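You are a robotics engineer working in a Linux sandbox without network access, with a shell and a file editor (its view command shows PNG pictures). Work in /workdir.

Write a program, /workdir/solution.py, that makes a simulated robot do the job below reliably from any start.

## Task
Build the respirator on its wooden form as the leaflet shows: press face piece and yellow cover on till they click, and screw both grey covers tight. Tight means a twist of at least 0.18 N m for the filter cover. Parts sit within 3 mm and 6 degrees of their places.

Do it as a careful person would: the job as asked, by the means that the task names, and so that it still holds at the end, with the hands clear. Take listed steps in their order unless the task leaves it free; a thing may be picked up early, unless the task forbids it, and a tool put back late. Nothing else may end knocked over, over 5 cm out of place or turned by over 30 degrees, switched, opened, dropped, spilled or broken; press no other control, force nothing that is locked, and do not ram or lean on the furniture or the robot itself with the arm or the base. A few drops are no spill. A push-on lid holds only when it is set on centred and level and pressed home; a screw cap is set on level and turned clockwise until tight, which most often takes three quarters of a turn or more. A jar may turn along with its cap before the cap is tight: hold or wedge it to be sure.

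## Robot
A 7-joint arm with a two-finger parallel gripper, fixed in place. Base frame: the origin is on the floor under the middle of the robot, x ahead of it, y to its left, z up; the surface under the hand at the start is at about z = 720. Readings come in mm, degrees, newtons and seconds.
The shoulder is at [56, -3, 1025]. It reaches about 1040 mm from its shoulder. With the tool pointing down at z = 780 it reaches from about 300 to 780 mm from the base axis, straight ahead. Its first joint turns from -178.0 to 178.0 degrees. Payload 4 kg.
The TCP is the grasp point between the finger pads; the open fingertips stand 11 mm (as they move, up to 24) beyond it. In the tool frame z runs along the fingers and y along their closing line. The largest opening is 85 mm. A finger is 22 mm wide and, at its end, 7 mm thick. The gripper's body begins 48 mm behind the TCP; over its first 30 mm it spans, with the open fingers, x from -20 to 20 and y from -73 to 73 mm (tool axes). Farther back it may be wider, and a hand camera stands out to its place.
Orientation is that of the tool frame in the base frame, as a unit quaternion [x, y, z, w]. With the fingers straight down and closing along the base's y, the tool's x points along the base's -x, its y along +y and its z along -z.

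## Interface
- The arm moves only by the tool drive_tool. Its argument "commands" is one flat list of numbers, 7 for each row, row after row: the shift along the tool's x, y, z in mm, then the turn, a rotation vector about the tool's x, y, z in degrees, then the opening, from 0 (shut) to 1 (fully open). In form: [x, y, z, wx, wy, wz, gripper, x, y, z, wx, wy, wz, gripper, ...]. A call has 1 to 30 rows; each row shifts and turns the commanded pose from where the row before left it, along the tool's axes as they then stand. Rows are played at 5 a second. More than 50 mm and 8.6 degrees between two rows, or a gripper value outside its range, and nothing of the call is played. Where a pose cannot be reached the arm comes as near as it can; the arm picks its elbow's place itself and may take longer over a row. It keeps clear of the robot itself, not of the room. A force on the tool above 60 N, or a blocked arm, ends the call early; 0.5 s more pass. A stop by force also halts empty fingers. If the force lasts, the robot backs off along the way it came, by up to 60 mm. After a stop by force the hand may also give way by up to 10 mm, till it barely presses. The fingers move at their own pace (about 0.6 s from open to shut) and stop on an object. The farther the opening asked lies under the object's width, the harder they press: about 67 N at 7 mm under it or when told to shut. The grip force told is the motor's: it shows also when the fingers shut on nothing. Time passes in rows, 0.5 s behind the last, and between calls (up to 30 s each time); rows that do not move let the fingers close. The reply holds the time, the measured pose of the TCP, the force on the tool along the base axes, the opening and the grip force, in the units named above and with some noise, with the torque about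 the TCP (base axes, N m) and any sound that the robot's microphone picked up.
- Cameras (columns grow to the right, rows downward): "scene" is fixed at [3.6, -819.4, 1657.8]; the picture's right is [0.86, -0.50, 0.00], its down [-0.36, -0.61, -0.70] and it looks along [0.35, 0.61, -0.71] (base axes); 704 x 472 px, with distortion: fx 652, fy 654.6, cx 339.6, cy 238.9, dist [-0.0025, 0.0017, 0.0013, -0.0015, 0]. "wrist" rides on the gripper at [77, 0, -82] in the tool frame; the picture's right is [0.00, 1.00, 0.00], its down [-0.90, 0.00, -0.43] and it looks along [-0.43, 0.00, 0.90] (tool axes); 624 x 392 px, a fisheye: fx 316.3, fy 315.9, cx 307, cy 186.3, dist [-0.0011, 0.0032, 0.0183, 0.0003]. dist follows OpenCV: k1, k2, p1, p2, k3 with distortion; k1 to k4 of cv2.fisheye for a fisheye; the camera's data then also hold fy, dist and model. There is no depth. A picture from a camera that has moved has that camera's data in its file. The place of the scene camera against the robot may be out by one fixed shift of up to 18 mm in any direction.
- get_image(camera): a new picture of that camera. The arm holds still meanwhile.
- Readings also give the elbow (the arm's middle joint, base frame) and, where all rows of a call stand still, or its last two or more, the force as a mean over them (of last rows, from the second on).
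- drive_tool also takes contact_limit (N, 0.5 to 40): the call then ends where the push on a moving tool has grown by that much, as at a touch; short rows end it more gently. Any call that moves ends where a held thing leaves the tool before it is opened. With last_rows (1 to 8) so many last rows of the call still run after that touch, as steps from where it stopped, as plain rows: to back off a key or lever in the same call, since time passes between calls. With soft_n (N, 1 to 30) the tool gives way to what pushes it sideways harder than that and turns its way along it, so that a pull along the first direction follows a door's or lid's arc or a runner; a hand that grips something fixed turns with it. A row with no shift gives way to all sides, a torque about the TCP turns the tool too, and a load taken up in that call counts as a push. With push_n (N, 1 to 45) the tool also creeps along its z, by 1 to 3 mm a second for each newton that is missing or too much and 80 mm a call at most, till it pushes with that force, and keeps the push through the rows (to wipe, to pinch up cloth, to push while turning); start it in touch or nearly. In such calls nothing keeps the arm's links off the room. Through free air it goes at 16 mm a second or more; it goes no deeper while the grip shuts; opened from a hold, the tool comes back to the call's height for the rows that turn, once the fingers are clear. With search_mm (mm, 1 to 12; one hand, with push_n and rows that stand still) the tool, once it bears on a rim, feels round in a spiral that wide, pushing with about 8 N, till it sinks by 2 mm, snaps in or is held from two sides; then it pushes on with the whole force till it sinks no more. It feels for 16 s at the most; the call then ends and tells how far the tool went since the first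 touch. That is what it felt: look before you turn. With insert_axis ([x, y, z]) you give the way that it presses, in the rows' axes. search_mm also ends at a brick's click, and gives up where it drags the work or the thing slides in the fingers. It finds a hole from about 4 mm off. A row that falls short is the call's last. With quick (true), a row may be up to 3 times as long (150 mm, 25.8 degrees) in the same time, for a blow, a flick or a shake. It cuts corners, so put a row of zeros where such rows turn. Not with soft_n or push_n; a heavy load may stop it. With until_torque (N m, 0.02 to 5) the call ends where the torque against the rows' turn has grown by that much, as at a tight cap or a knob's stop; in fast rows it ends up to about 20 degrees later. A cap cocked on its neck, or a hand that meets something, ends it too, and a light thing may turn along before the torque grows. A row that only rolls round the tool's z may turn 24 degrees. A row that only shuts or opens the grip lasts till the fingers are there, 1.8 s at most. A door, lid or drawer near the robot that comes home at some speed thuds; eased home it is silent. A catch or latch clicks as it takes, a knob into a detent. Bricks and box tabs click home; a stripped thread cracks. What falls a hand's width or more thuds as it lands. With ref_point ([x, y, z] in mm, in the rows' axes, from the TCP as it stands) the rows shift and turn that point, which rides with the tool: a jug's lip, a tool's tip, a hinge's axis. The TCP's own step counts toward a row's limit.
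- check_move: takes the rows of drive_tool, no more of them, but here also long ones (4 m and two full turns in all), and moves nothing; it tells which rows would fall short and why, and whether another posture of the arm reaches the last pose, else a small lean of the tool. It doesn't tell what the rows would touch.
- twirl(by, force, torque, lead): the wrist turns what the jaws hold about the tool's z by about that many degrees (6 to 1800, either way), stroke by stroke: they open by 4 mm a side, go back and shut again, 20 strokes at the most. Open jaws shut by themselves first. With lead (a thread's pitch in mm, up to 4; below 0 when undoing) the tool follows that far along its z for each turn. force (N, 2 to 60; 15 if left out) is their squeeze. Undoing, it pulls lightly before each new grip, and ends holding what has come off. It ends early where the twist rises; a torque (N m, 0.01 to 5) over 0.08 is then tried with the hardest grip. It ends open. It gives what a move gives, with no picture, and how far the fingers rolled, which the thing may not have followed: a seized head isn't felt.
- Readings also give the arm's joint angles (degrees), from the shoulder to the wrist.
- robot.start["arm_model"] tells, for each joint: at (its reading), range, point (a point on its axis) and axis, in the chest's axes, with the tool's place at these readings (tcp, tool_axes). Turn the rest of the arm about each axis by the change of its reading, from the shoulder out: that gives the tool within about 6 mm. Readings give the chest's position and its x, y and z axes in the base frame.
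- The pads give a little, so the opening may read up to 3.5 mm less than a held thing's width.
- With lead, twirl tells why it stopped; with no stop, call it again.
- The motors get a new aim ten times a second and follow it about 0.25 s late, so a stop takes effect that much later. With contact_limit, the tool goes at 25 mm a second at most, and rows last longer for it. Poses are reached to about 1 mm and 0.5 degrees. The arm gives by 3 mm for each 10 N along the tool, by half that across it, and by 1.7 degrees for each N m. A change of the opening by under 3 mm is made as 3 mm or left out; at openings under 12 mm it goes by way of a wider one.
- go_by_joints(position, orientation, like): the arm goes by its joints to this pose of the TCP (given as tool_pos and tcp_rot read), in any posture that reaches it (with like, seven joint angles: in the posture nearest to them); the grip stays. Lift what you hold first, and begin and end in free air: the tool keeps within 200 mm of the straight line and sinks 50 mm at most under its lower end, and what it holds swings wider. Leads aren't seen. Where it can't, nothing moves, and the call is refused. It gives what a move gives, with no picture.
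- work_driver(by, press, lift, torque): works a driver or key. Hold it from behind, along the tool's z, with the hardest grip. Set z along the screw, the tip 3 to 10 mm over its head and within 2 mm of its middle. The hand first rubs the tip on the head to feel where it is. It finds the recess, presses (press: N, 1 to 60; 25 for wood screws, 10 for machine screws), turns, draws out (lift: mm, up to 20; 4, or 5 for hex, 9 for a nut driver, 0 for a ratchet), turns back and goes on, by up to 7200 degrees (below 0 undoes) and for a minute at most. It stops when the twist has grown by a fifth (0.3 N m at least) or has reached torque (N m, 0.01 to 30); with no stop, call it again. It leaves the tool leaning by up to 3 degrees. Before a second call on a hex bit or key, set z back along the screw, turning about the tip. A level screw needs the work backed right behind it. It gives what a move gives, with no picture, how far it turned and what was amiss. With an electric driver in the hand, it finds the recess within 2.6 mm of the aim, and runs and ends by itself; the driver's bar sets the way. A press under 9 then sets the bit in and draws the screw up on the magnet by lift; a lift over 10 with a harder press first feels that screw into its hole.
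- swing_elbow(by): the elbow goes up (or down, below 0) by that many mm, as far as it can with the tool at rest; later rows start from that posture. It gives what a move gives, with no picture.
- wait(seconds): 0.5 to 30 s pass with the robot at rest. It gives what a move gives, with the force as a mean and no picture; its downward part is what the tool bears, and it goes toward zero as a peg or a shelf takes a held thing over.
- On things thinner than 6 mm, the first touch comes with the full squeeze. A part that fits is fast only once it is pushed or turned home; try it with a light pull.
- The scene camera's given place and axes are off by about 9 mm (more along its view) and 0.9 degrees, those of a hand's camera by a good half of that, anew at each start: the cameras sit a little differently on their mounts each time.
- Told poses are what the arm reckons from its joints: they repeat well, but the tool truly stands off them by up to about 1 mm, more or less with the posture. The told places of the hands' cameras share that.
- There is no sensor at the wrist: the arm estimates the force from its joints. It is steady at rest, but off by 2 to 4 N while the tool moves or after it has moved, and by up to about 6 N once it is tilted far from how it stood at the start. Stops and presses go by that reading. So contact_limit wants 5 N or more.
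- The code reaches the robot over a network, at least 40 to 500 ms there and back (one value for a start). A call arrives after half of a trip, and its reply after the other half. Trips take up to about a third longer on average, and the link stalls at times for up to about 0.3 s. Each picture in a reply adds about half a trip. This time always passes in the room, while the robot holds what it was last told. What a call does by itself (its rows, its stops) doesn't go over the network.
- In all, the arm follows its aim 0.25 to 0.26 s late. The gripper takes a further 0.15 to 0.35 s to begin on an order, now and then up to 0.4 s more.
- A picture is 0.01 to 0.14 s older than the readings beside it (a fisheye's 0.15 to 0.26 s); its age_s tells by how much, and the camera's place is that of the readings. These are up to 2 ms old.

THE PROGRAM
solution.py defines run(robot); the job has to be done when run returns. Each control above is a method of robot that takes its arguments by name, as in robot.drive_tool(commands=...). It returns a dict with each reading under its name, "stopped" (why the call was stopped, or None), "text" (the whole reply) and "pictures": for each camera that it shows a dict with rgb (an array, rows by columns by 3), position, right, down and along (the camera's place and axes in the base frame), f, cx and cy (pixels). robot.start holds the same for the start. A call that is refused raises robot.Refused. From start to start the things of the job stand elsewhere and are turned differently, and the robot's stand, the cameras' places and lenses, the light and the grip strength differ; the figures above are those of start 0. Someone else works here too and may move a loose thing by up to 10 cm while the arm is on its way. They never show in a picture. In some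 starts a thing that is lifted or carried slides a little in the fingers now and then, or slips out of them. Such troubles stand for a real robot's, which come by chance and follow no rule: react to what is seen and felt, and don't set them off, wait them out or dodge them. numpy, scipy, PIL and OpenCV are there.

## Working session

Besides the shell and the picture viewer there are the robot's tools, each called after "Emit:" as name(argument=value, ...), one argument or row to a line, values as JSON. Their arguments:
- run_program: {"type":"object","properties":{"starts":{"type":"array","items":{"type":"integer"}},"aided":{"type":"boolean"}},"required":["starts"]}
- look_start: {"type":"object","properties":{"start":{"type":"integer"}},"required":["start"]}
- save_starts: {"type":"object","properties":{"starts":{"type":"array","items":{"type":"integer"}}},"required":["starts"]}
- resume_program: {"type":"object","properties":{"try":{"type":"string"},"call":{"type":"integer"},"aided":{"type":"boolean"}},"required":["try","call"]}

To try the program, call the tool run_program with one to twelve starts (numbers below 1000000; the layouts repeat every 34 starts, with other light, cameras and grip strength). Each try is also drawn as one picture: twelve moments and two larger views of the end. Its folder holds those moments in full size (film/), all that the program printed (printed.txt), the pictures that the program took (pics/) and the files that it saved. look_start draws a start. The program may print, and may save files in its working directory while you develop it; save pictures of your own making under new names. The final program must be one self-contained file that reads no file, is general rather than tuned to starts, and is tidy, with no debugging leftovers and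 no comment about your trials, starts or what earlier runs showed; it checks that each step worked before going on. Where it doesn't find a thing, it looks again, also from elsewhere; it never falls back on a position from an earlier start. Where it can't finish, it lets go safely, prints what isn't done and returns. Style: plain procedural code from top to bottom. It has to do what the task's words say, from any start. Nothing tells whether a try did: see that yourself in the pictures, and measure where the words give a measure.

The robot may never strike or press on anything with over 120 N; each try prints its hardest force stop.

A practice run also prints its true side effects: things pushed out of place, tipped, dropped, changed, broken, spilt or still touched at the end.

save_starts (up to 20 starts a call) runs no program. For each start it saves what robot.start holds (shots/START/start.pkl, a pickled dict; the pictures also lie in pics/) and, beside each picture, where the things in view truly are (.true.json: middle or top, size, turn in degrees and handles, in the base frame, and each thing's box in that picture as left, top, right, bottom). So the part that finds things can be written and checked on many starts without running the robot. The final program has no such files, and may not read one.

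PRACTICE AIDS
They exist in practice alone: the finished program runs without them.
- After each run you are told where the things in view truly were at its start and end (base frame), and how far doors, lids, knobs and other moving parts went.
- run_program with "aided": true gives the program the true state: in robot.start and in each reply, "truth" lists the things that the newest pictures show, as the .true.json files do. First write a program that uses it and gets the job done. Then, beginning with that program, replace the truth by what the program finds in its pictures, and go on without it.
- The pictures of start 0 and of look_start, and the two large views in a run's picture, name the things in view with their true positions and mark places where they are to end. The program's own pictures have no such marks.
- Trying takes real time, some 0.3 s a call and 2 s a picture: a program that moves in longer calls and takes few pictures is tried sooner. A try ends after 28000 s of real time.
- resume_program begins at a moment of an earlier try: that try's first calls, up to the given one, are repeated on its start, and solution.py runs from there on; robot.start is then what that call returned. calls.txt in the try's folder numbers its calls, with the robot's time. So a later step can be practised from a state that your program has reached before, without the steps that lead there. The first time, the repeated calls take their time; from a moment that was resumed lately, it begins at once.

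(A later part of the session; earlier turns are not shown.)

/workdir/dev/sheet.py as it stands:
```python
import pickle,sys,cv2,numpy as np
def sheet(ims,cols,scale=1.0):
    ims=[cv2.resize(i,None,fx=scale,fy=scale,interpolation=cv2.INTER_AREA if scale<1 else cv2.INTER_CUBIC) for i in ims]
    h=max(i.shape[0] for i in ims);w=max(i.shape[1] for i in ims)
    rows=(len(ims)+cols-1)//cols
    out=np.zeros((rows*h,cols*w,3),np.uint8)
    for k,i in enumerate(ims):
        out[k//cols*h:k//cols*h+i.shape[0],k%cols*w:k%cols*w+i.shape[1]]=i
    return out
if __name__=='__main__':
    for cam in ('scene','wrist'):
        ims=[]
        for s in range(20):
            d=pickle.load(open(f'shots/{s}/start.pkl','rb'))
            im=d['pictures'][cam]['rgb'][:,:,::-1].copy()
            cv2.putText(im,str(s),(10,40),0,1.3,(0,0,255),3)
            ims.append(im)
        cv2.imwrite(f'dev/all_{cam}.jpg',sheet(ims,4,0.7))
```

View /workdir/dev/all_scene.jpg

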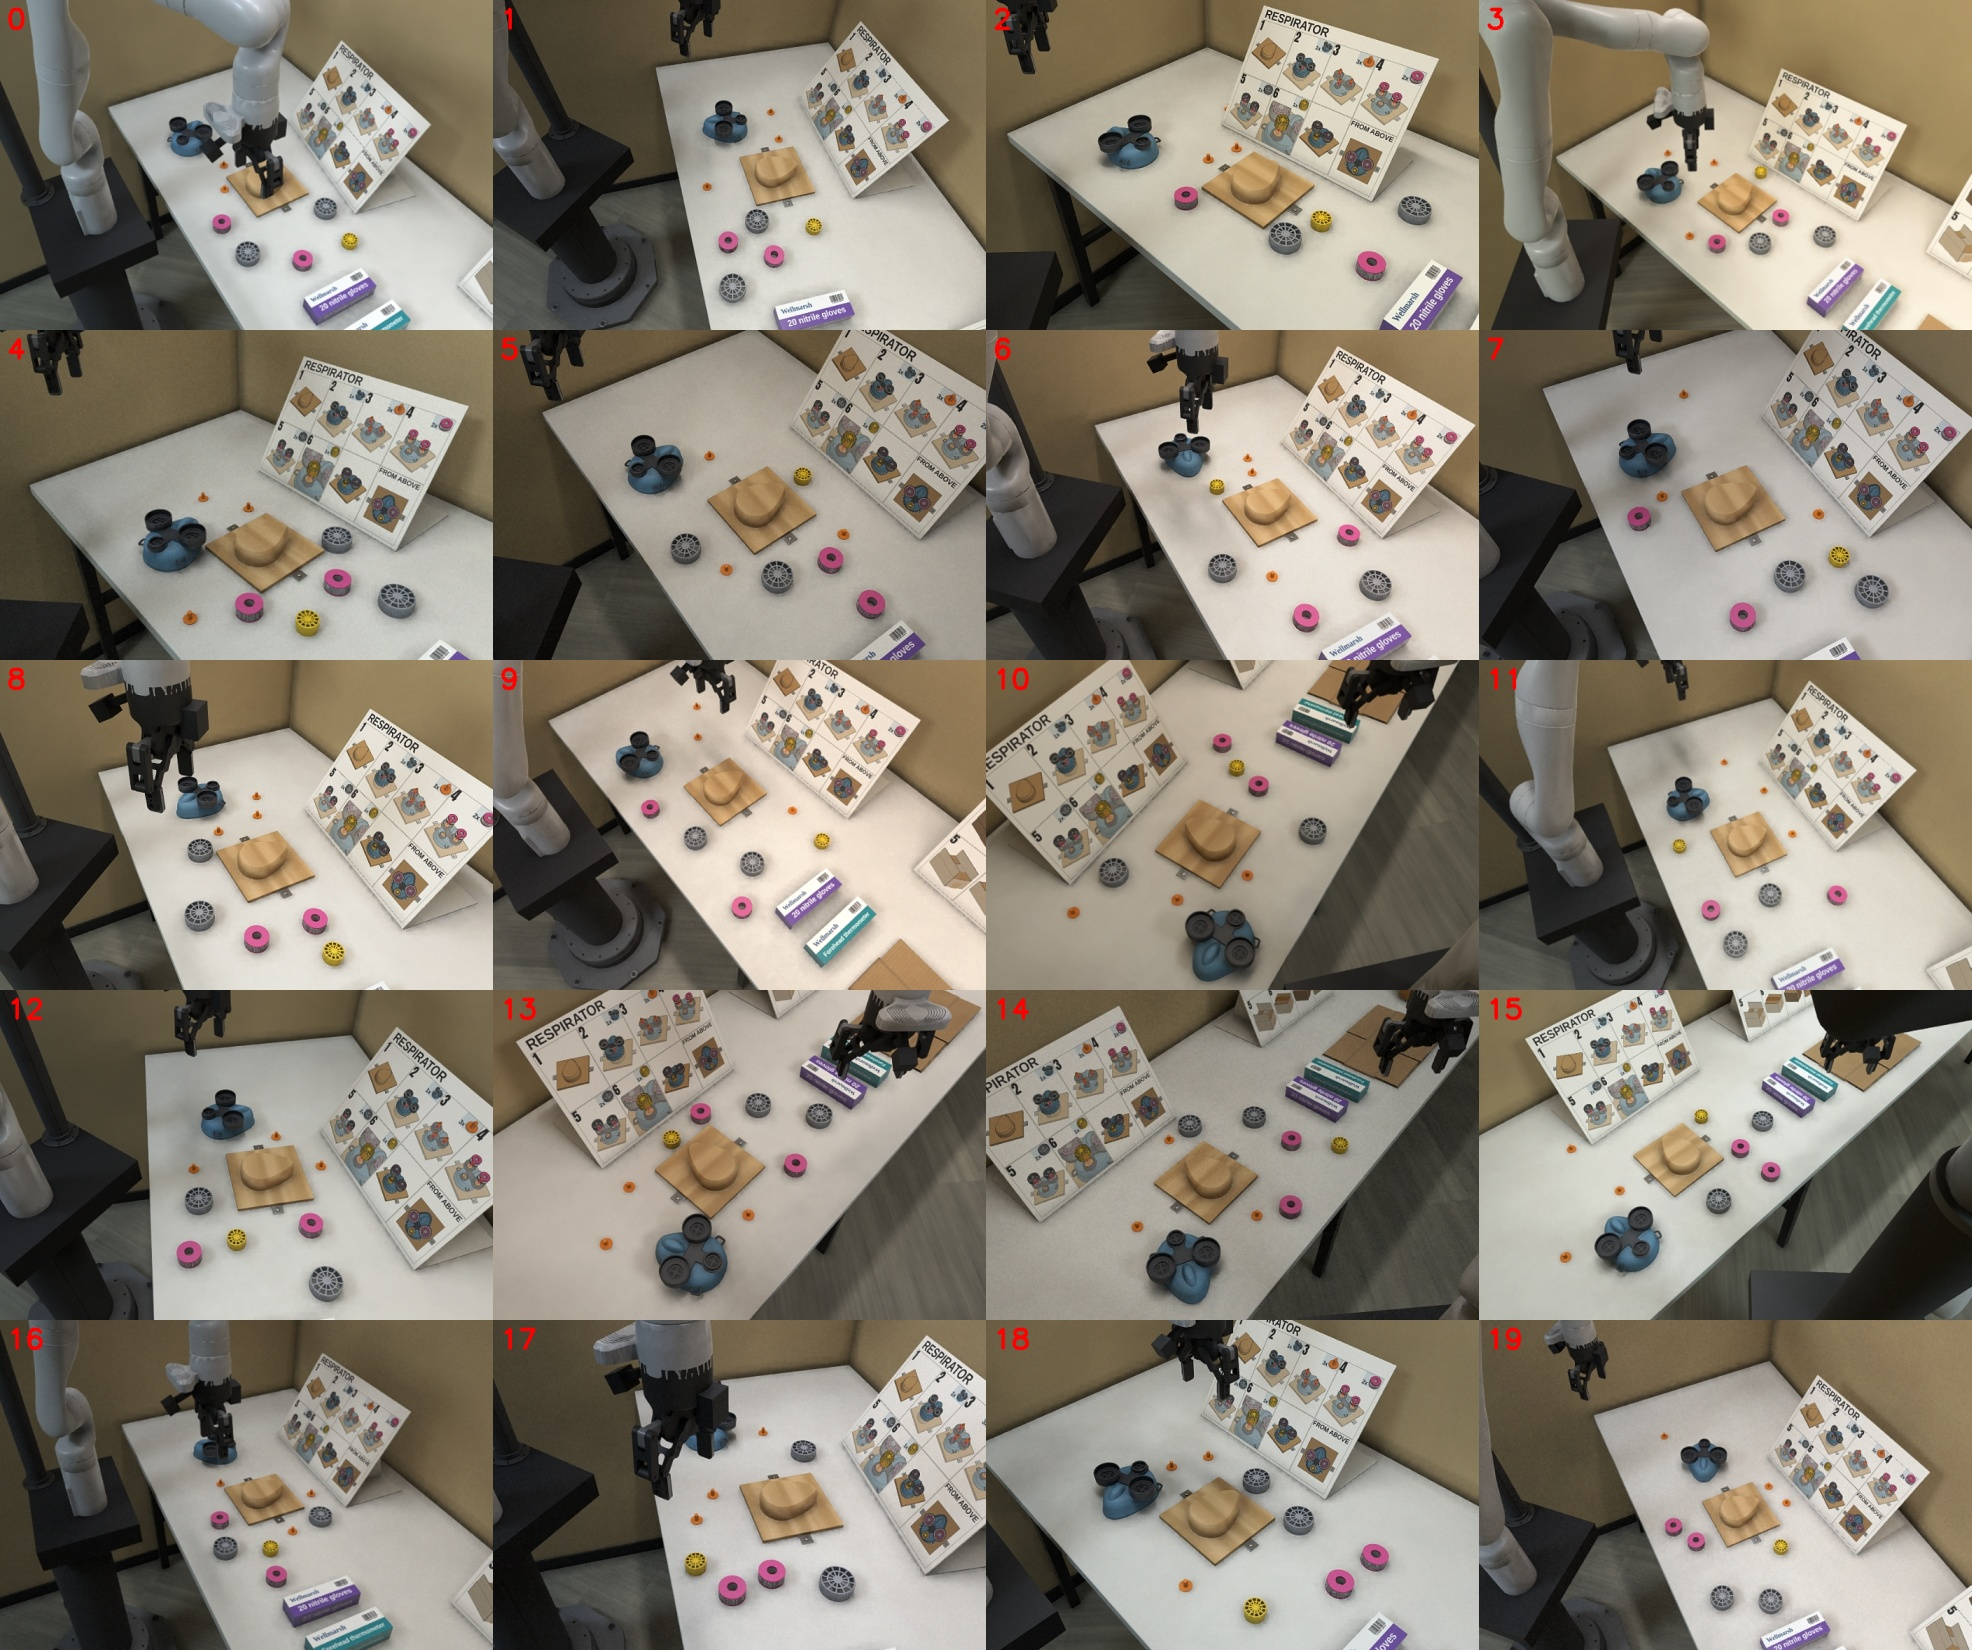

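View /workdir/dev/all_wrist.jpg

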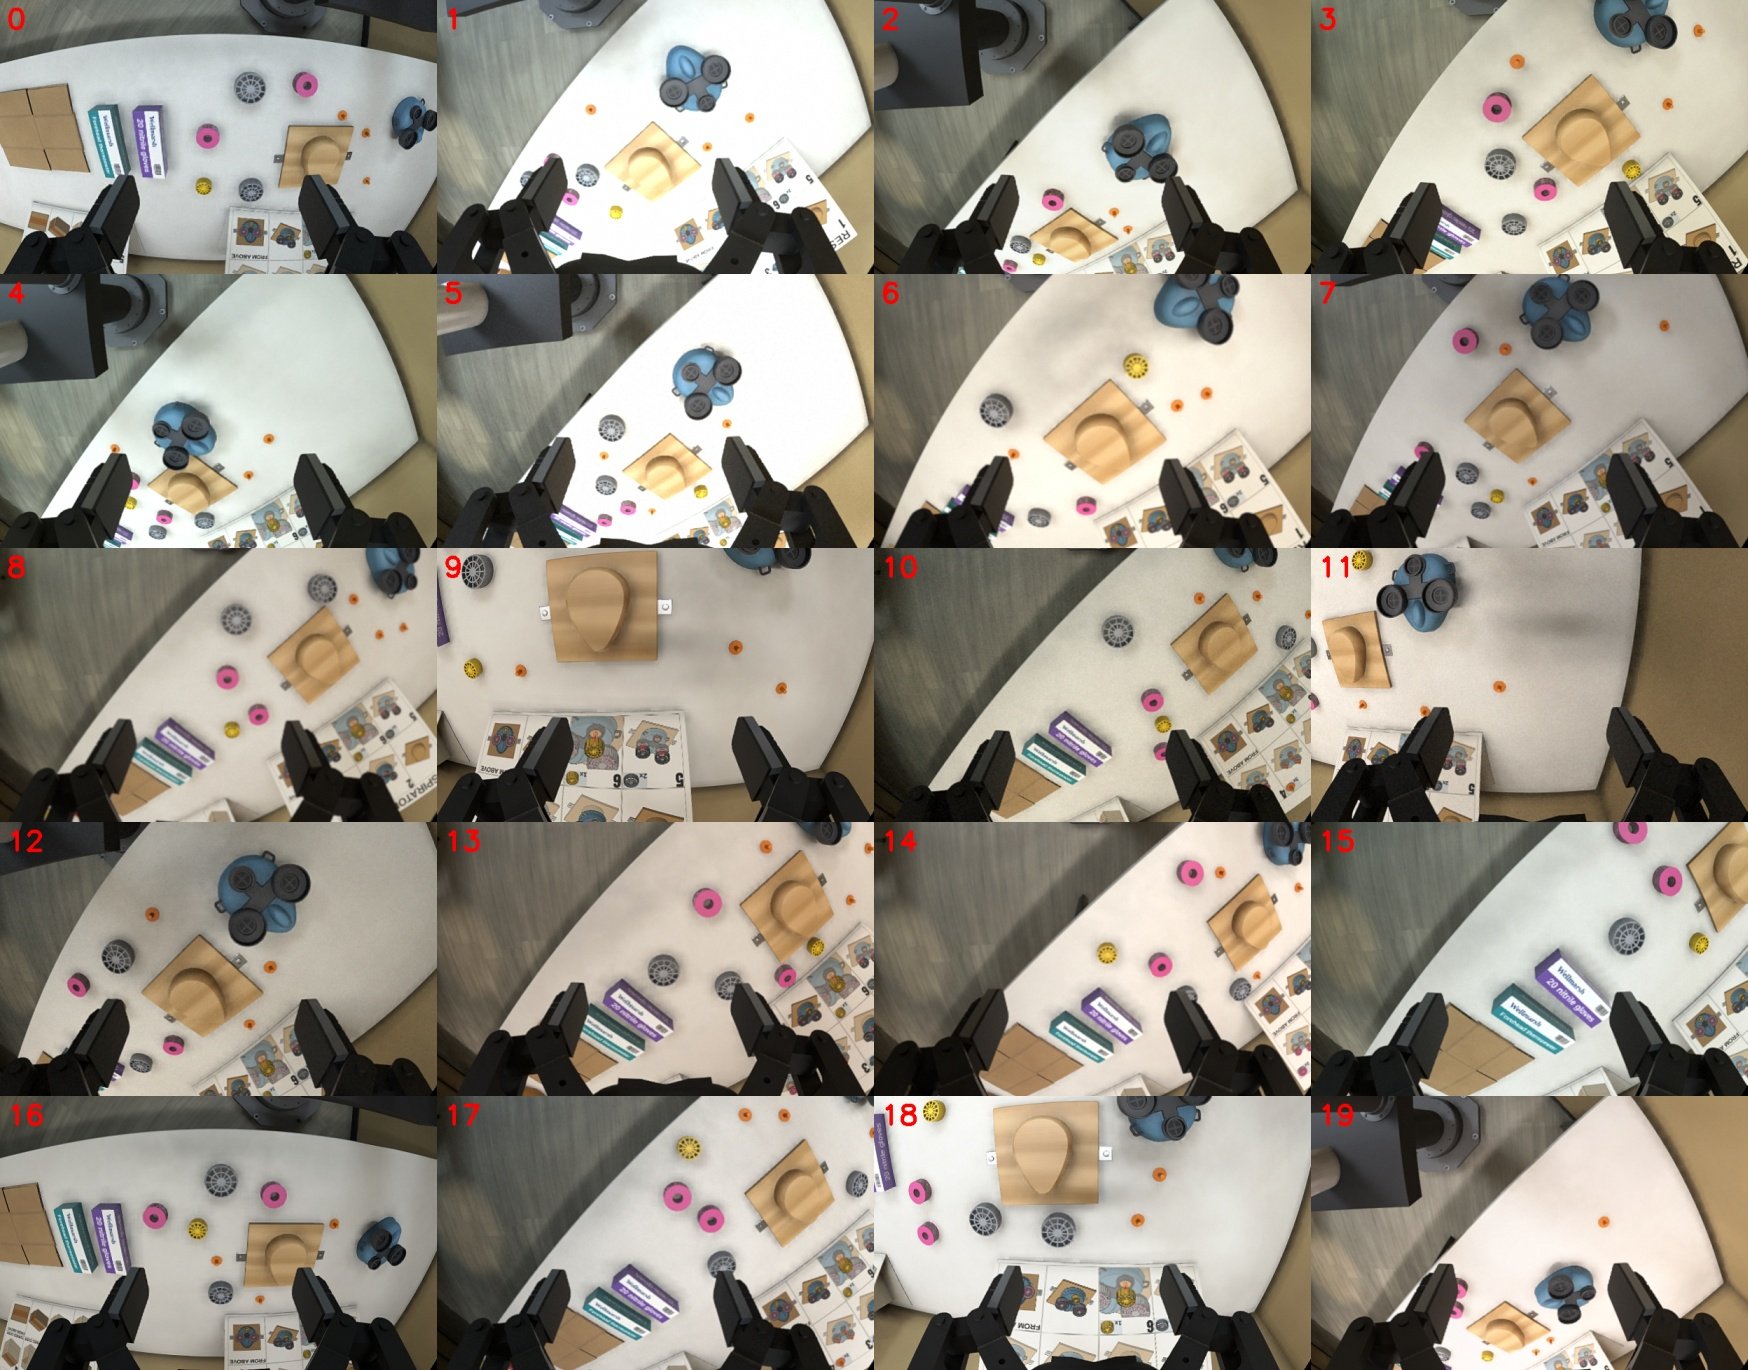

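```bash
cd /workdir; cat shots/9/pics/000_wrist.true.json | python3 -c "
import json,sys
for t in json.load(sys.stdin)['things']: print(t)"
cat > dev/base.py <<'E'
import numpy as np, cv2, pickle
from scipy.spatial.transform import Rotation as Rot
S={}
def note(r):
    S['r']=r; S['p']=np.array(r['tool_pos'],float); S['R']=Rot.from_quat(r['tcp_rot']).as_matrix()
    return r
def down(yaw,pitch=0):
    # yaw: heading of the camera's view (tool -x); pitch leans the fingers toward that heading
    return Rot.from_euler('z',yaw,degrees=True).as_matrix()@Rot.from_euler('y',-pitch,degrees=True).as_matrix()@np.diag([-1.,1,-1])
def rows_to(p0,R0,p,R,g,step=45,turn=8):
    rv=Rot.from_matrix(R0.T@R).as_rotvec()
    n=int(max(1,np.ceil(np.linalg.norm(p-p0)/step),np.ceil(np.degrees(np.linalg.norm(rv))/turn)))
    out=[];Rc=R0
    for i in range(n):
        out.append(list(Rc.T@(p-p0)/n)+list(np.degrees(rv)/n)+[g]); Rc=Rc@Rot.from_rotvec(rv/n).as_matrix()
    return out
def go(p,R=None,g=None,step=45,turn=8,**k):
    if R is None: R=S['R']
    if g is not None: S['g']=g
    rows=rows_to(S['p'],S['R'],np.array(p,float),R,S['g'],step,turn)
    for i in range(0,len(rows),30):
        r=note(S['robot'].drive_tool(commands=[float(x) for row in rows[i:i+30] for x in row],**k))
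        if r['stopped']: break
    return r
def brief(tag=''):
    r=S['r'];print(tag,'|',r['text'].replace('\n','; ').split('elbow')[0], '|', r['stopped'])
def snap(name,cam='wrist'):
    r=note(S['robot'].get_image(camera=cam))
    pickle.dump(r,open(f'{name}.pkl','wb'))
    return r
def init(robot):
    S['robot']=robot; note(robot.start); S['g']=1.0
E
cat dev/base.py - > solution.py <<'E'
def campose(target,dist,yaw,elev):
    R=down(yaw,90-elev-25.5)
    along=R@np.array([-0.43,0,0.9]); along/=np.linalg.norm(along)
    return np.array(target)-dist*along-R@np.array([77,0,-82.]),R
def run(robot):
    init(robot)
    print(robot.start.keys())
    k=0
    for zz,xx in((905,807),(790,740)):
        for y in(-100,-220,-340):
            p,R=campose([xx,y,zz],215,0,35)
            r=go(p,R); print(p); brief(); 
            if k==0: print(r['text'],r.keys(),r['pictures'].keys())
            snap(f'leaf{k}');k+=1
    go([550,-200,950],down(0))
    for name,c in(('form',[525,-110,740]),('face',[376,93,770]),('valve',[573,66,729]),('filt',[309,-75,731]),('cover',[417,-376,732]),('outlet',[601,-441,731])):
        go([S['p'][0],S['p'][1],900],down(0))
        go([c[0],c[1],900],down(0))
        go([c[0]-10,c[1],c[2]+55],down(0)); brief(name); snap(name+'_a')
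        if name in('form','face','outlet'):
            p,R=campose(c,200,0,88)
            go(p+[0,0,40],R); go(p,R);brief(name);snap(name+'_b')
    go([S['p'][0],S['p'][1],900],down(0))
E
```

```text
{'name': 'valve disc', 'centre': [573.0, 66.0, 729.0], 'size': [25.0, 25.0, 18.0], 'yaw': 47.0, 'tilt': 0, 'foot_top_z': [720.0, 738.0], 'box': [417, 131, 437, 153]}
{'name': 'valve disc', 'centre': [652.0, 179.0, 729.0], 'size': [25.0, 25.0, 18.0], 'yaw': 46.0, 'tilt': 0, 'foot_top_z': [720.0, 738.0], 'box': [484, 192, 500, 209]}
{'name': 'valve disc', 'centre': [613.0, -320.0, 729.0], 'size': [25.0, 25.0, 18.0], 'yaw': -106.0, 'tilt': 0, 'foot_top_z': [720.0, 738.0], 'box': [111, 166, 128, 185]}
{'name': 'pleated filter', 'centre': [309.0, -75.0, 731.0], 'size': [48.0, 48.0, 22.0], 'yaw': 111.0, 'tilt': 0, 'foot_top_z': [720.0, 742.0], 'box': [277, -126, 331, -76]}
{'name': 'pleated filter', 'centre': [325.0, -446.0, 731.0], 'size': [48.0, 48.0, 22.0], 'yaw': -9.0, 'tilt': 0, 'foot_top_z': [720.0, 742.0], 'box': [-16, -60, 46, 9]}
{'name': 'respirator face piece', 'centre': [376.0, 93.0, 751.0], 'size': [142.0, 145.0, 62.0], 'yaw': 39.0, 'tilt': 0, 'foot_top_z': [720.0, 782.0], 'box': [384, -118, 547, 56]}
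{'name': 'filter cover', 'centre': [417.0, -376.0, 732.0], 'size': [59.0, 59.0, 24.0], 'yaw': -39.0, 'tilt': 0, 'foot_top_z': [720.0, 743.0], 'box': [28, -2, 89, 66]}
{'name': 'filter cover', 'centre': [351.0, -227.0, 732.0], 'size': [59.0, 59.0, 24.0], 'yaw': -106.0, 'tilt': 0, 'foot_top_z': [720.0, 743.0], 'box': [120, -86, 198, -12]}
{'name': 'outlet cover', 'centre': [601.0, -441.0, 731.0], 'size': [38.0, 38.0, 22.0], 'yaw': -135.0, 'tilt': 0, 'foot_top_z': [720.0, 741.0], 'box': [38, 156, 66, 187]}
{'name': 'respirator leaflet', 'centre': [797.0, -222.0, 853.0], 'size': [420.0, 193.0, 265.0], 'yaw': -88.0, 'tilt': 0, 'foot_top_z': [720.0, 985.0], 'box': [5, 218, 379, 484]}
```

Emit:
run_program(
  starts=[9],
  aided=true,
)

```text
start 9: the program crashed; ended at 2 s after 2 calls; force stops 0; side effects: none; picture: runs/003_start9/film.png
truly, at the start (base frame, mm): valve disc middle [573.0, 66.0, 729.0], turned 47.0 degrees; valve disc middle [652.0, 179.0, 729.0], turned 46.0 degrees; valve disc middle [613.0, -320.0, 729.0], turned -106.0 degrees; pleated filter middle [309.0, -75.0, 731.0], turned 111.0 degrees; pleated filter middle [325.0, -446.0, 731.0], turned -9.0 degrees; respirator face piece middle [376.0, 93.0, 751.0], turned 39.0 degrees; filter cover middle [417.0, -376.0, 732.0], turned -39.0 degrees; filter cover middle [351.0, -227.0, 732.0], turned -106.0 degrees; outlet cover middle [601.0, -441.0, 731.0], turned -135.0 degrees; respirator leaflet middle [797.0, -222.0, 853.0], turned -88.0 degrees
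truly, at the end (base frame, mm): valve disc middle [573.0, 66.0, 729.0], turned 47.0 degrees; valve disc middle [652.0, 179.0, 729.0], turned 46.0 degrees; valve disc middle [613.0, -320.0, 729.0], turned -106.0 degrees; pleated filter middle [309.0, -75.0, 731.0], turned 111.0 degrees; pleated filter middle [325.0, -446.0, 731.0], turned -9.0 degrees; respirator face piece middle [376.0, 93.0, 751.0], turned 39.0 degrees; filter cover middle [417.0, -376.0, 732.0], turned -39.0 degrees; filter cover middle [351.0, -227.0, 732.0], turned -106.0 degrees; outlet cover middle [601.0, -441.0, 731.0], turned -135.0 degrees; respirator leaflet middle [797.0, -222.0, 853.0], turned -88.0 degrees
dict_keys(['stopped', 'text', 'time_s', 'tool_pos', 'tcp_rot', 'ft_force', 'ft_torque', 'grip_width', 'finger_force', 'joint angles', 'elbow', 'chest position', 'chest axes', 'truth', 'pictures', 'arm_model'])
[ 738.19789775 -100.          994.75128748]
 | time_s: 1.6; tool_pos: [738.5, -99.8, 995.0]; tcp_rot: [-0.002, 0.967, 0.001, 0.253]; ft_force: [-2.6, -2.9, 0.3]; ft_torque: [0.24, -0.36, 0.07]; grip_width: 85.2; finger_force: 0.1; joint angles: [7.2, 37.1, 32.9, 75.6, -37.2, 47.7, -144.9];  | None
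time_s: 1.6
tool_pos: [738.5, -99.8, 995.0]
tcp_rot: [-0.002, 0.967, 0.001, 0.253]
ft_force: [-2.6, -2.9, 0.3]
ft_torque: [0.24, -0.36, 0.07]
grip_width: 85.2
finger_force: 0.1
joint angles: [7.2, 37.1, 32.9, 75.6, -37.2, 47.7, -144.9]
elbow: [315.0, 25.9, 1358.2]
joints allow a turn about the tool's z of: [40.0, -360.0]
chest position: [-0.0, 0.1, 1024.6]
chest axes: [[1.0, 0.0, 0.0], [0.0, 1.0, 0.0], [0.0, 0.0, 1.0]] dict_keys(['stopped', 'text', 'time_s', 'tool_pos', 'tcp_rot', 'ft_force', 'ft_torque', 'grip_width', 'finger_force', 'joint angles', 'elbow', "joints allow a turn about the tool's z of", 'chest position', 'chest axes', 'truth', 'pictures']) dict_keys([])
Traceback (most recent call last):
  File "solution.py", line 46, in run
    snap(f'leaf{k}');k+=1
    ~~~~^^^^^^^^^^^^
  File "solution.py", line 28, in snap
    r=note(S['robot'].get_image(camera=cam))
  File "solution.py", line 5, in note
    S['r']=r; S['p']=np.array(r['tool_pos'],float); S['R']=Rot.from_quat(r['tcp_rot']).as_matrix()
                              ~^^^^^^^^^^^^
KeyError: 'tool_pos'
```

```bash
cd /workdir; python3 - <<'E'
for f in ('dev/base.py','solution.py'):
    s=open(f).read()
    s=s.replace("""    r=note(S['robot'].get_image(camera=cam))
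    pickle.dump(r,open(f'{name}.pkl','wb'))""","""    r=dict(S['robot'].get_image(camera=cam))
    r['p']=S['p'];r['R']=S['R']
    pickle.dump(r,open(f'{name}.pkl','wb'))""")
    s=s.replace("if k==0: print(r['text'],r.keys(),r['pictures'].keys())","")
    s=s.replace("snap(f'leaf{k}');k+=1","r=snap(f'leaf{k}');k+=1\n            if k==1: print(r['text'],r.keys())")
    open(f,'w').write(s)
E
```

```text
(no output)
```

Emit:
run_program(
  starts=[9],
  aided=true,
)

```text
start 9: the program ran to its end; ended at 56 s after 47 calls; force stops 0; side effects: none; picture: runs/004_start9/film.png
truly, at the start (base frame, mm): valve disc middle [573.0, 66.0, 729.0], turned 47.0 degrees; valve disc middle [652.0, 179.0, 729.0], turned 46.0 degrees; valve disc middle [613.0, -320.0, 729.0], turned -106.0 degrees; pleated filter middle [309.0, -75.0, 731.0], turned 111.0 degrees; pleated filter middle [325.0, -446.0, 731.0], turned -9.0 degrees; respirator face piece middle [376.0, 93.0, 751.0], turned 39.0 degrees; filter cover middle [417.0, -376.0, 732.0], turned -39.0 degrees; filter cover middle [351.0, -227.0, 732.0], turned -106.0 degrees; outlet cover middle [601.0, -441.0, 731.0], turned -135.0 degrees; respirator leaflet middle [797.0, -222.0, 853.0], turned -88.0 degrees
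truly, at the end (base frame, mm): valve disc middle [573.0, 66.0, 729.0], turned 47.0 degrees; valve disc middle [613.0, -320.0, 729.0], turned -106.0 degrees; pleated filter middle [309.0, -75.0, 731.0], turned 111.0 degrees; pleated filter middle [325.0, -446.0, 731.0], turned -9.0 degrees; respirator face piece middle [376.0, 93.0, 751.0], turned 39.0 degrees; filter cover middle [359.0, -306.0, 732.0], turned -40.0 degrees; filter cover middle [351.0, -227.0, 732.0], turned -106.0 degrees; outlet cover middle [601.0, -441.0, 731.0], turned -135.0 degrees; glove pack middle [460.0, -530.0, 739.0], turned -1.0 degrees; thermometer box middle [460.0, -630.0, 740.0], turned 1.0 degrees; respirator leaflet middle [797.0, -222.0, 853.0], turned -88.0 degrees; brown carton left top flap middle [522.0, -795.0, 728.0], turned to 0.0 degrees (shut 90.0, open 0.0); brown carton left wall middle [440.0, -795.0, 728.0], turned to 2.0 degrees (shut 90.0, open 0.0); brown carton front top flap middle [526.0, -830.0, 722.0], turned to 0.0 degrees (shut 90.0, open 0.0)
truly, parts that move: brown carton left wall turns from 90 (shut) to 0 (open) degrees: 2 at the start, 2 to 2 on the way, 2 at the end; brown carton left bottom flap turns from 90 (shut) to 0 (open) degrees: 0 at the start, 0 to 0 on the way, 0 at the end; brown carton left top flap turns from 90 (shut) to 0 (open) degrees: 0 at the start, 0 to 0 on the way, 0 at the end; brown carton front top flap turns from 90 (shut) to 0 (open) degrees: 0 at the start, 0 to 0 on the way, 0 at the end
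.5, -1.5]; ft_torque: [0.23, -0.37, -0.03]; grip_width: 85.2; finger_force: 0.1; joint angles: [-25.8, 47.4, 21.1, 75.9, -50.2, 44.8, -110.3];  | None
form | time_s: 16.6; tool_pos: [514.5, -110.2, 795.3]; tcp_rot: [0.0, 1.0, 0.0, -0.001]; ft_force: [-2.5, -1.2, 1.9]; ft_torque: [0.13, -0.32, -0.02]; grip_width: 85.2; finger_force: 0.1; joint angles: [6.6, 42.7, 31.5, 101.8, -30.3, 44.4, -139.6];  | None
form | time_s: 19.4; tool_pos: [556.1, -110.3, 834.1]; tcp_rot: [0.0, 0.979, 0.001, -0.205]; ft_force: [-1.2, -0.7, -1.3]; ft_torque: [-0.01, -0.04, 0.08]; grip_width: 85.2; finger_force: 0.2; joint angles: [3.8, 58.7, 33.2, 61.6, -19.8, 88.8, -154.5];  | None
face | time_s: 24.0; tool_pos: [366.0, 92.9, 824.5]; tcp_rot: [-0.001, 1.0, -0.002, -0.002]; ft_force: [-2.3, 1.2, -0.8]; ft_torque: [-0.16, -0.32, -0.02]; grip_width: 85.2; finger_force: 0.0; joint angles: [51.4, 29.2, 46.6, 128.6, -36.4, 36.3, -157.8];  | None
face | time_s: 27.4; tool_pos: [406.1, 93.1, 863.7]; tcp_rot: [0.0, 0.979, -0.001, -0.204]; ft_force: [1.3, 0.4, -3.4]; ft_torque: [-0.17, 0.43, 0.11]; grip_width: 85.2; finger_force: 0.0; joint angles: [38.8, 42.4, 44.5, 97.9, -27.4, 77.1, -163.7];  | None
valve | time_s: 32.3; tool_pos: [563.1, 65.4, 783.5]; tcp_rot: [0.001, 1.0, -0.002, 0.001]; ft_force: [-0.3, -0.8, -0.2]; ft_torque: [0.07, -0.02, -0.02]; grip_width: 85.2; finger_force: 0.0; joint angles: [33.0, 50.8, 43.4, 94.2, -41.8, 52.4, -153.6];  | None
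filt | time_s: 38.6; tool_pos: [299.0, -75.4, 785.7]; tcp_rot: [-0.001, 1.0, -0.002, 0.0]; ft_force: [-1.9, -1.6, 0.3]; ft_torque: [0.21, -0.28, 0.06]; grip_width: 85.2; finger_force: 0.1; joint angles: [8.7, 28.8, 34.9, 143.0, -52.3, 20.2, -106.6];  | None
cover | time_s: 45.3; tool_pos: [405.5, -376.4, 786.8]; tcp_rot: [0.003, 1.0, 0.0, -0.003]; ft_force: [-1.6, 0.6, -1.0]; ft_torque: [-0.14, -0.18, -0.02]; grip_width: 85.2; finger_force: 0.0; joint angles: [-21.6, 51.2, 44.5, 93.0, -42.2, 54.0, -99.0];  | None
outlet | time_s: 51.4; tool_pos: [592.0, -441.2, 788.6]; tcp_rot: [-0.001, 1.0, -0.002, 0.0]; ft_force: [-1.7, -1.8, -0.9]; ft_torque: [0.15, -0.18, 0.0]; grip_width: 85.2; finger_force: 0.2; joint angles: [-27.9, 70.5, 42.9, 39.9, -40.6, 79.0, -125.6];  | None
outlet | time_s: 54.7; tool_pos: [602.7, -440.2, 809.7]; tcp_rot: [-0.001, 0.998, 0.002, -0.061]; ft_force: [-1.5, -0.1, -0.6]; ft_torque: [-0.04, -0.22, 0.03]; grip_width: 85.2; finger_force: 0.1; joint angles: [-35.5, 80.6, 46.5, 5.0, -41.7, 101.4, -140.1];  | None
```

```bash
cd /workdir; ls runs/004_start9 runs/004_start9/pics; head -c 1500 runs/004_start9/printed.txt; head -8 runs/004_start9/calls.txt | cut -c1-200
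cat > dev/show.py <<'E'
import sys,pickle,cv2,numpy as np
sys.path.insert(0,'/workdir/dev')
from sheet import sheet
def load(f):
    if f.endswith('.pkl'):
        d=pickle.load(open(f,'rb')); return list(d['pictures'].values())[0]['rgb'][:,:,::-1].copy()
    return cv2.imread(f)
if __name__=='__main__':
    out,cols,scale=sys.argv[1],int(sys.argv[2]),float(sys.argv[3])
    ims=[]
    for f in sys.argv[4:]:
        crop=None
        if ':' in f: f,c=f.split(':'); crop=[int(x) for x in c.split(',')]
        im=load(f)
        if crop: im=im[crop[1]:crop[3],crop[0]:crop[2]].copy()
        ims.append(im)
    cv2.imwrite(out,sheet(ims,cols,scale))
E
cd runs/004_start9; python3 ../../dev/show.py ../../dev/a.jpg 3 1.0 leaf{2,1,0,5,4,3}.pkl
```

```text
runs/004_start9:
calls.txt
cover_a.pkl
face_a.pkl
face_b.pkl
film
film.png
filt_a.pkl
form_a.pkl
form_b.pkl
leaf0.pkl
leaf1.pkl
leaf2.pkl
leaf3.pkl
leaf4.pkl
leaf5.pkl
outlet_a.pkl
outlet_b.pkl
pics
printed.txt
solution.py
valve_a.pkl

runs/004_start9/pics:
000_scene.json
000_scene.png
000_wrist.json
000_wrist.png
002_wrist.json
002_wrist.png
004_wrist.json
004_wrist.png
006_wrist.json
006_wrist.png
009_wrist.json
009_wrist.png
011_wrist.json
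011_wrist.png
013_wrist.json
013_wrist.png
019_wrist.json
019_wrist.png
023_wrist.json
023_wrist.png
028_wrist.json
028_wrist.png
031_wrist.json
031_wrist.png
036_wrist.json
036_wrist.png
041_wrist.json
041_wrist.png
046_wrist.json
046_wrist.png
051_wrist.json
051_wrist.png
055_wrist.json
055_wrist.png
dict_keys(['stopped', 'text', 'time_s', 'tool_pos', 'tcp_rot', 'ft_force', 'ft_torque', 'grip_width', 'finger_force', 'joint angles', 'elbow', 'chest position', 'chest axes', 'truth', 'pictures', 'arm_model'])
[ 738.19789775 -100.          994.75128748]
 | time_s: 1.6; tool_pos: [738.1, -100.1, 994.1]; tcp_rot: [-0.002, 0.968, 0.0, 0.252]; ft_force: [-2.4, -2.8, -0.2]; ft_torque: [0.27, -0.37, 0.11]; grip_width: 85.2; finger_force: 0.1; joint angles: [7.3, 37.1, 32.9, 75.7, -37.0, 47.6, -145.1];  | None
taken dict_keys(['stopped', 'text', 'taken', 'truth', 'pictures', 'p', 'R'])
[ 738.19789775 -220.          994.75128748]
 | time_s: 3.0; tool_pos: [738.5, -219.3, 994.5]; tcp_rot: [0.0, 0.967, 0.002, 0.256]; ft_force: [-1.4, -2.6, -1.2]; ft_torque: [0.36, -0.22, -0.02]; grip_width: 85.2; finger_force: 0.2; joint angles: [-8.1, 41.2, 29.8, 67.3, -41.2, 53.9, -134.4];  | None
[ 738.19789775 -340.          994.75128748]
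 | time_s: 4.5; tool_pos: [737.1, -340.2, 994.9]; tcp_rot: [0.0, 0.967, 0.002, 0.255]; ft_force: [-0.9, -1.6, -0.1]; ft_torque: [0.07, -0.02, -0.05]; grip_width: 85.2; finger_force: 0.1; joint angles: [-22.6, 49.4, 28.1, 50.1, -43.7, 64.2, -129.8];  | None
[ 671.19789775 -100.          879.75128748]
 | time_s: 6.7; tool_pos: [672.9, -100.7, 879.9]; tcp_rot: [0.001, 0.967, -0.003, 0.256]; ft_force: [-3.5, -2.8, -1.6]; ft_torque: [0.36, -0.47, 0.06]; grip_width: 85.2; finger_force: 0.0; joint angles: [2.1, 36.5, 22.0, 99.2, -50.5, 24.4, -124.8];  | None
[ 671.1978971 1.6 s drive_tool
2 1.7 s get_image
3 3.0 s drive_tool
4 3.2 s get_image
5 4.5 s drive_tool
6 4.6 s get_image
7 6.7 s drive_tool
8 6.8 s get_image
```

View /workdir/dev/a.jpg

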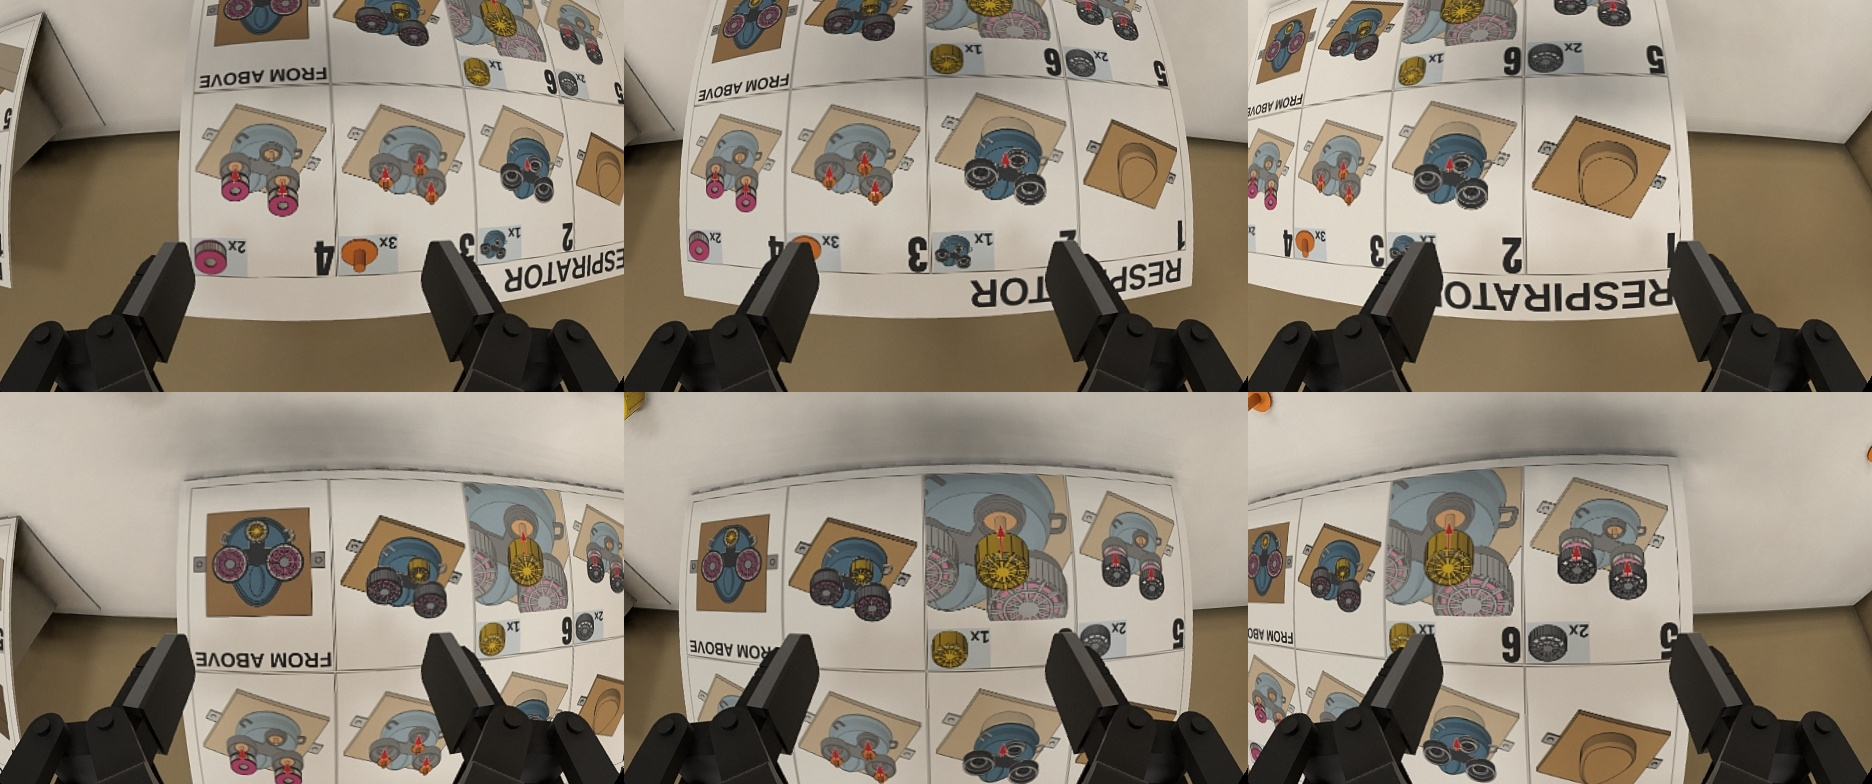

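```bash
cd /workdir/runs/004_start9; python3 - <<'E'
import sys; sys.path.insert(0,'/workdir/dev')
from show import *
cr=[('leaf1',300,80,460,240),('leaf2',325,80,485,240),('leaf2',180,80,340,240),('leaf3',270,80,430,240),('leaf4',295,80,455,240),('leaf5',180,90,340,250)]
ims=[load(f+'.pkl')[b:d,a:c][::-1,::-1].copy() for f,a,b,c,d in cr]
cv2.imwrite('/workdir/dev/a.jpg',sheet(ims,3,3.2))
E
python3 ../../dev/show.py ../../dev/b.jpg 3 1.0 form_a.pkl form_b.pkl face_a.pkl face_b.pkl valve_a.pkl filt_a.pkl cover_a.pkl outlet_a.pkl outlet_b.pkl
```

```text
(no output)
```

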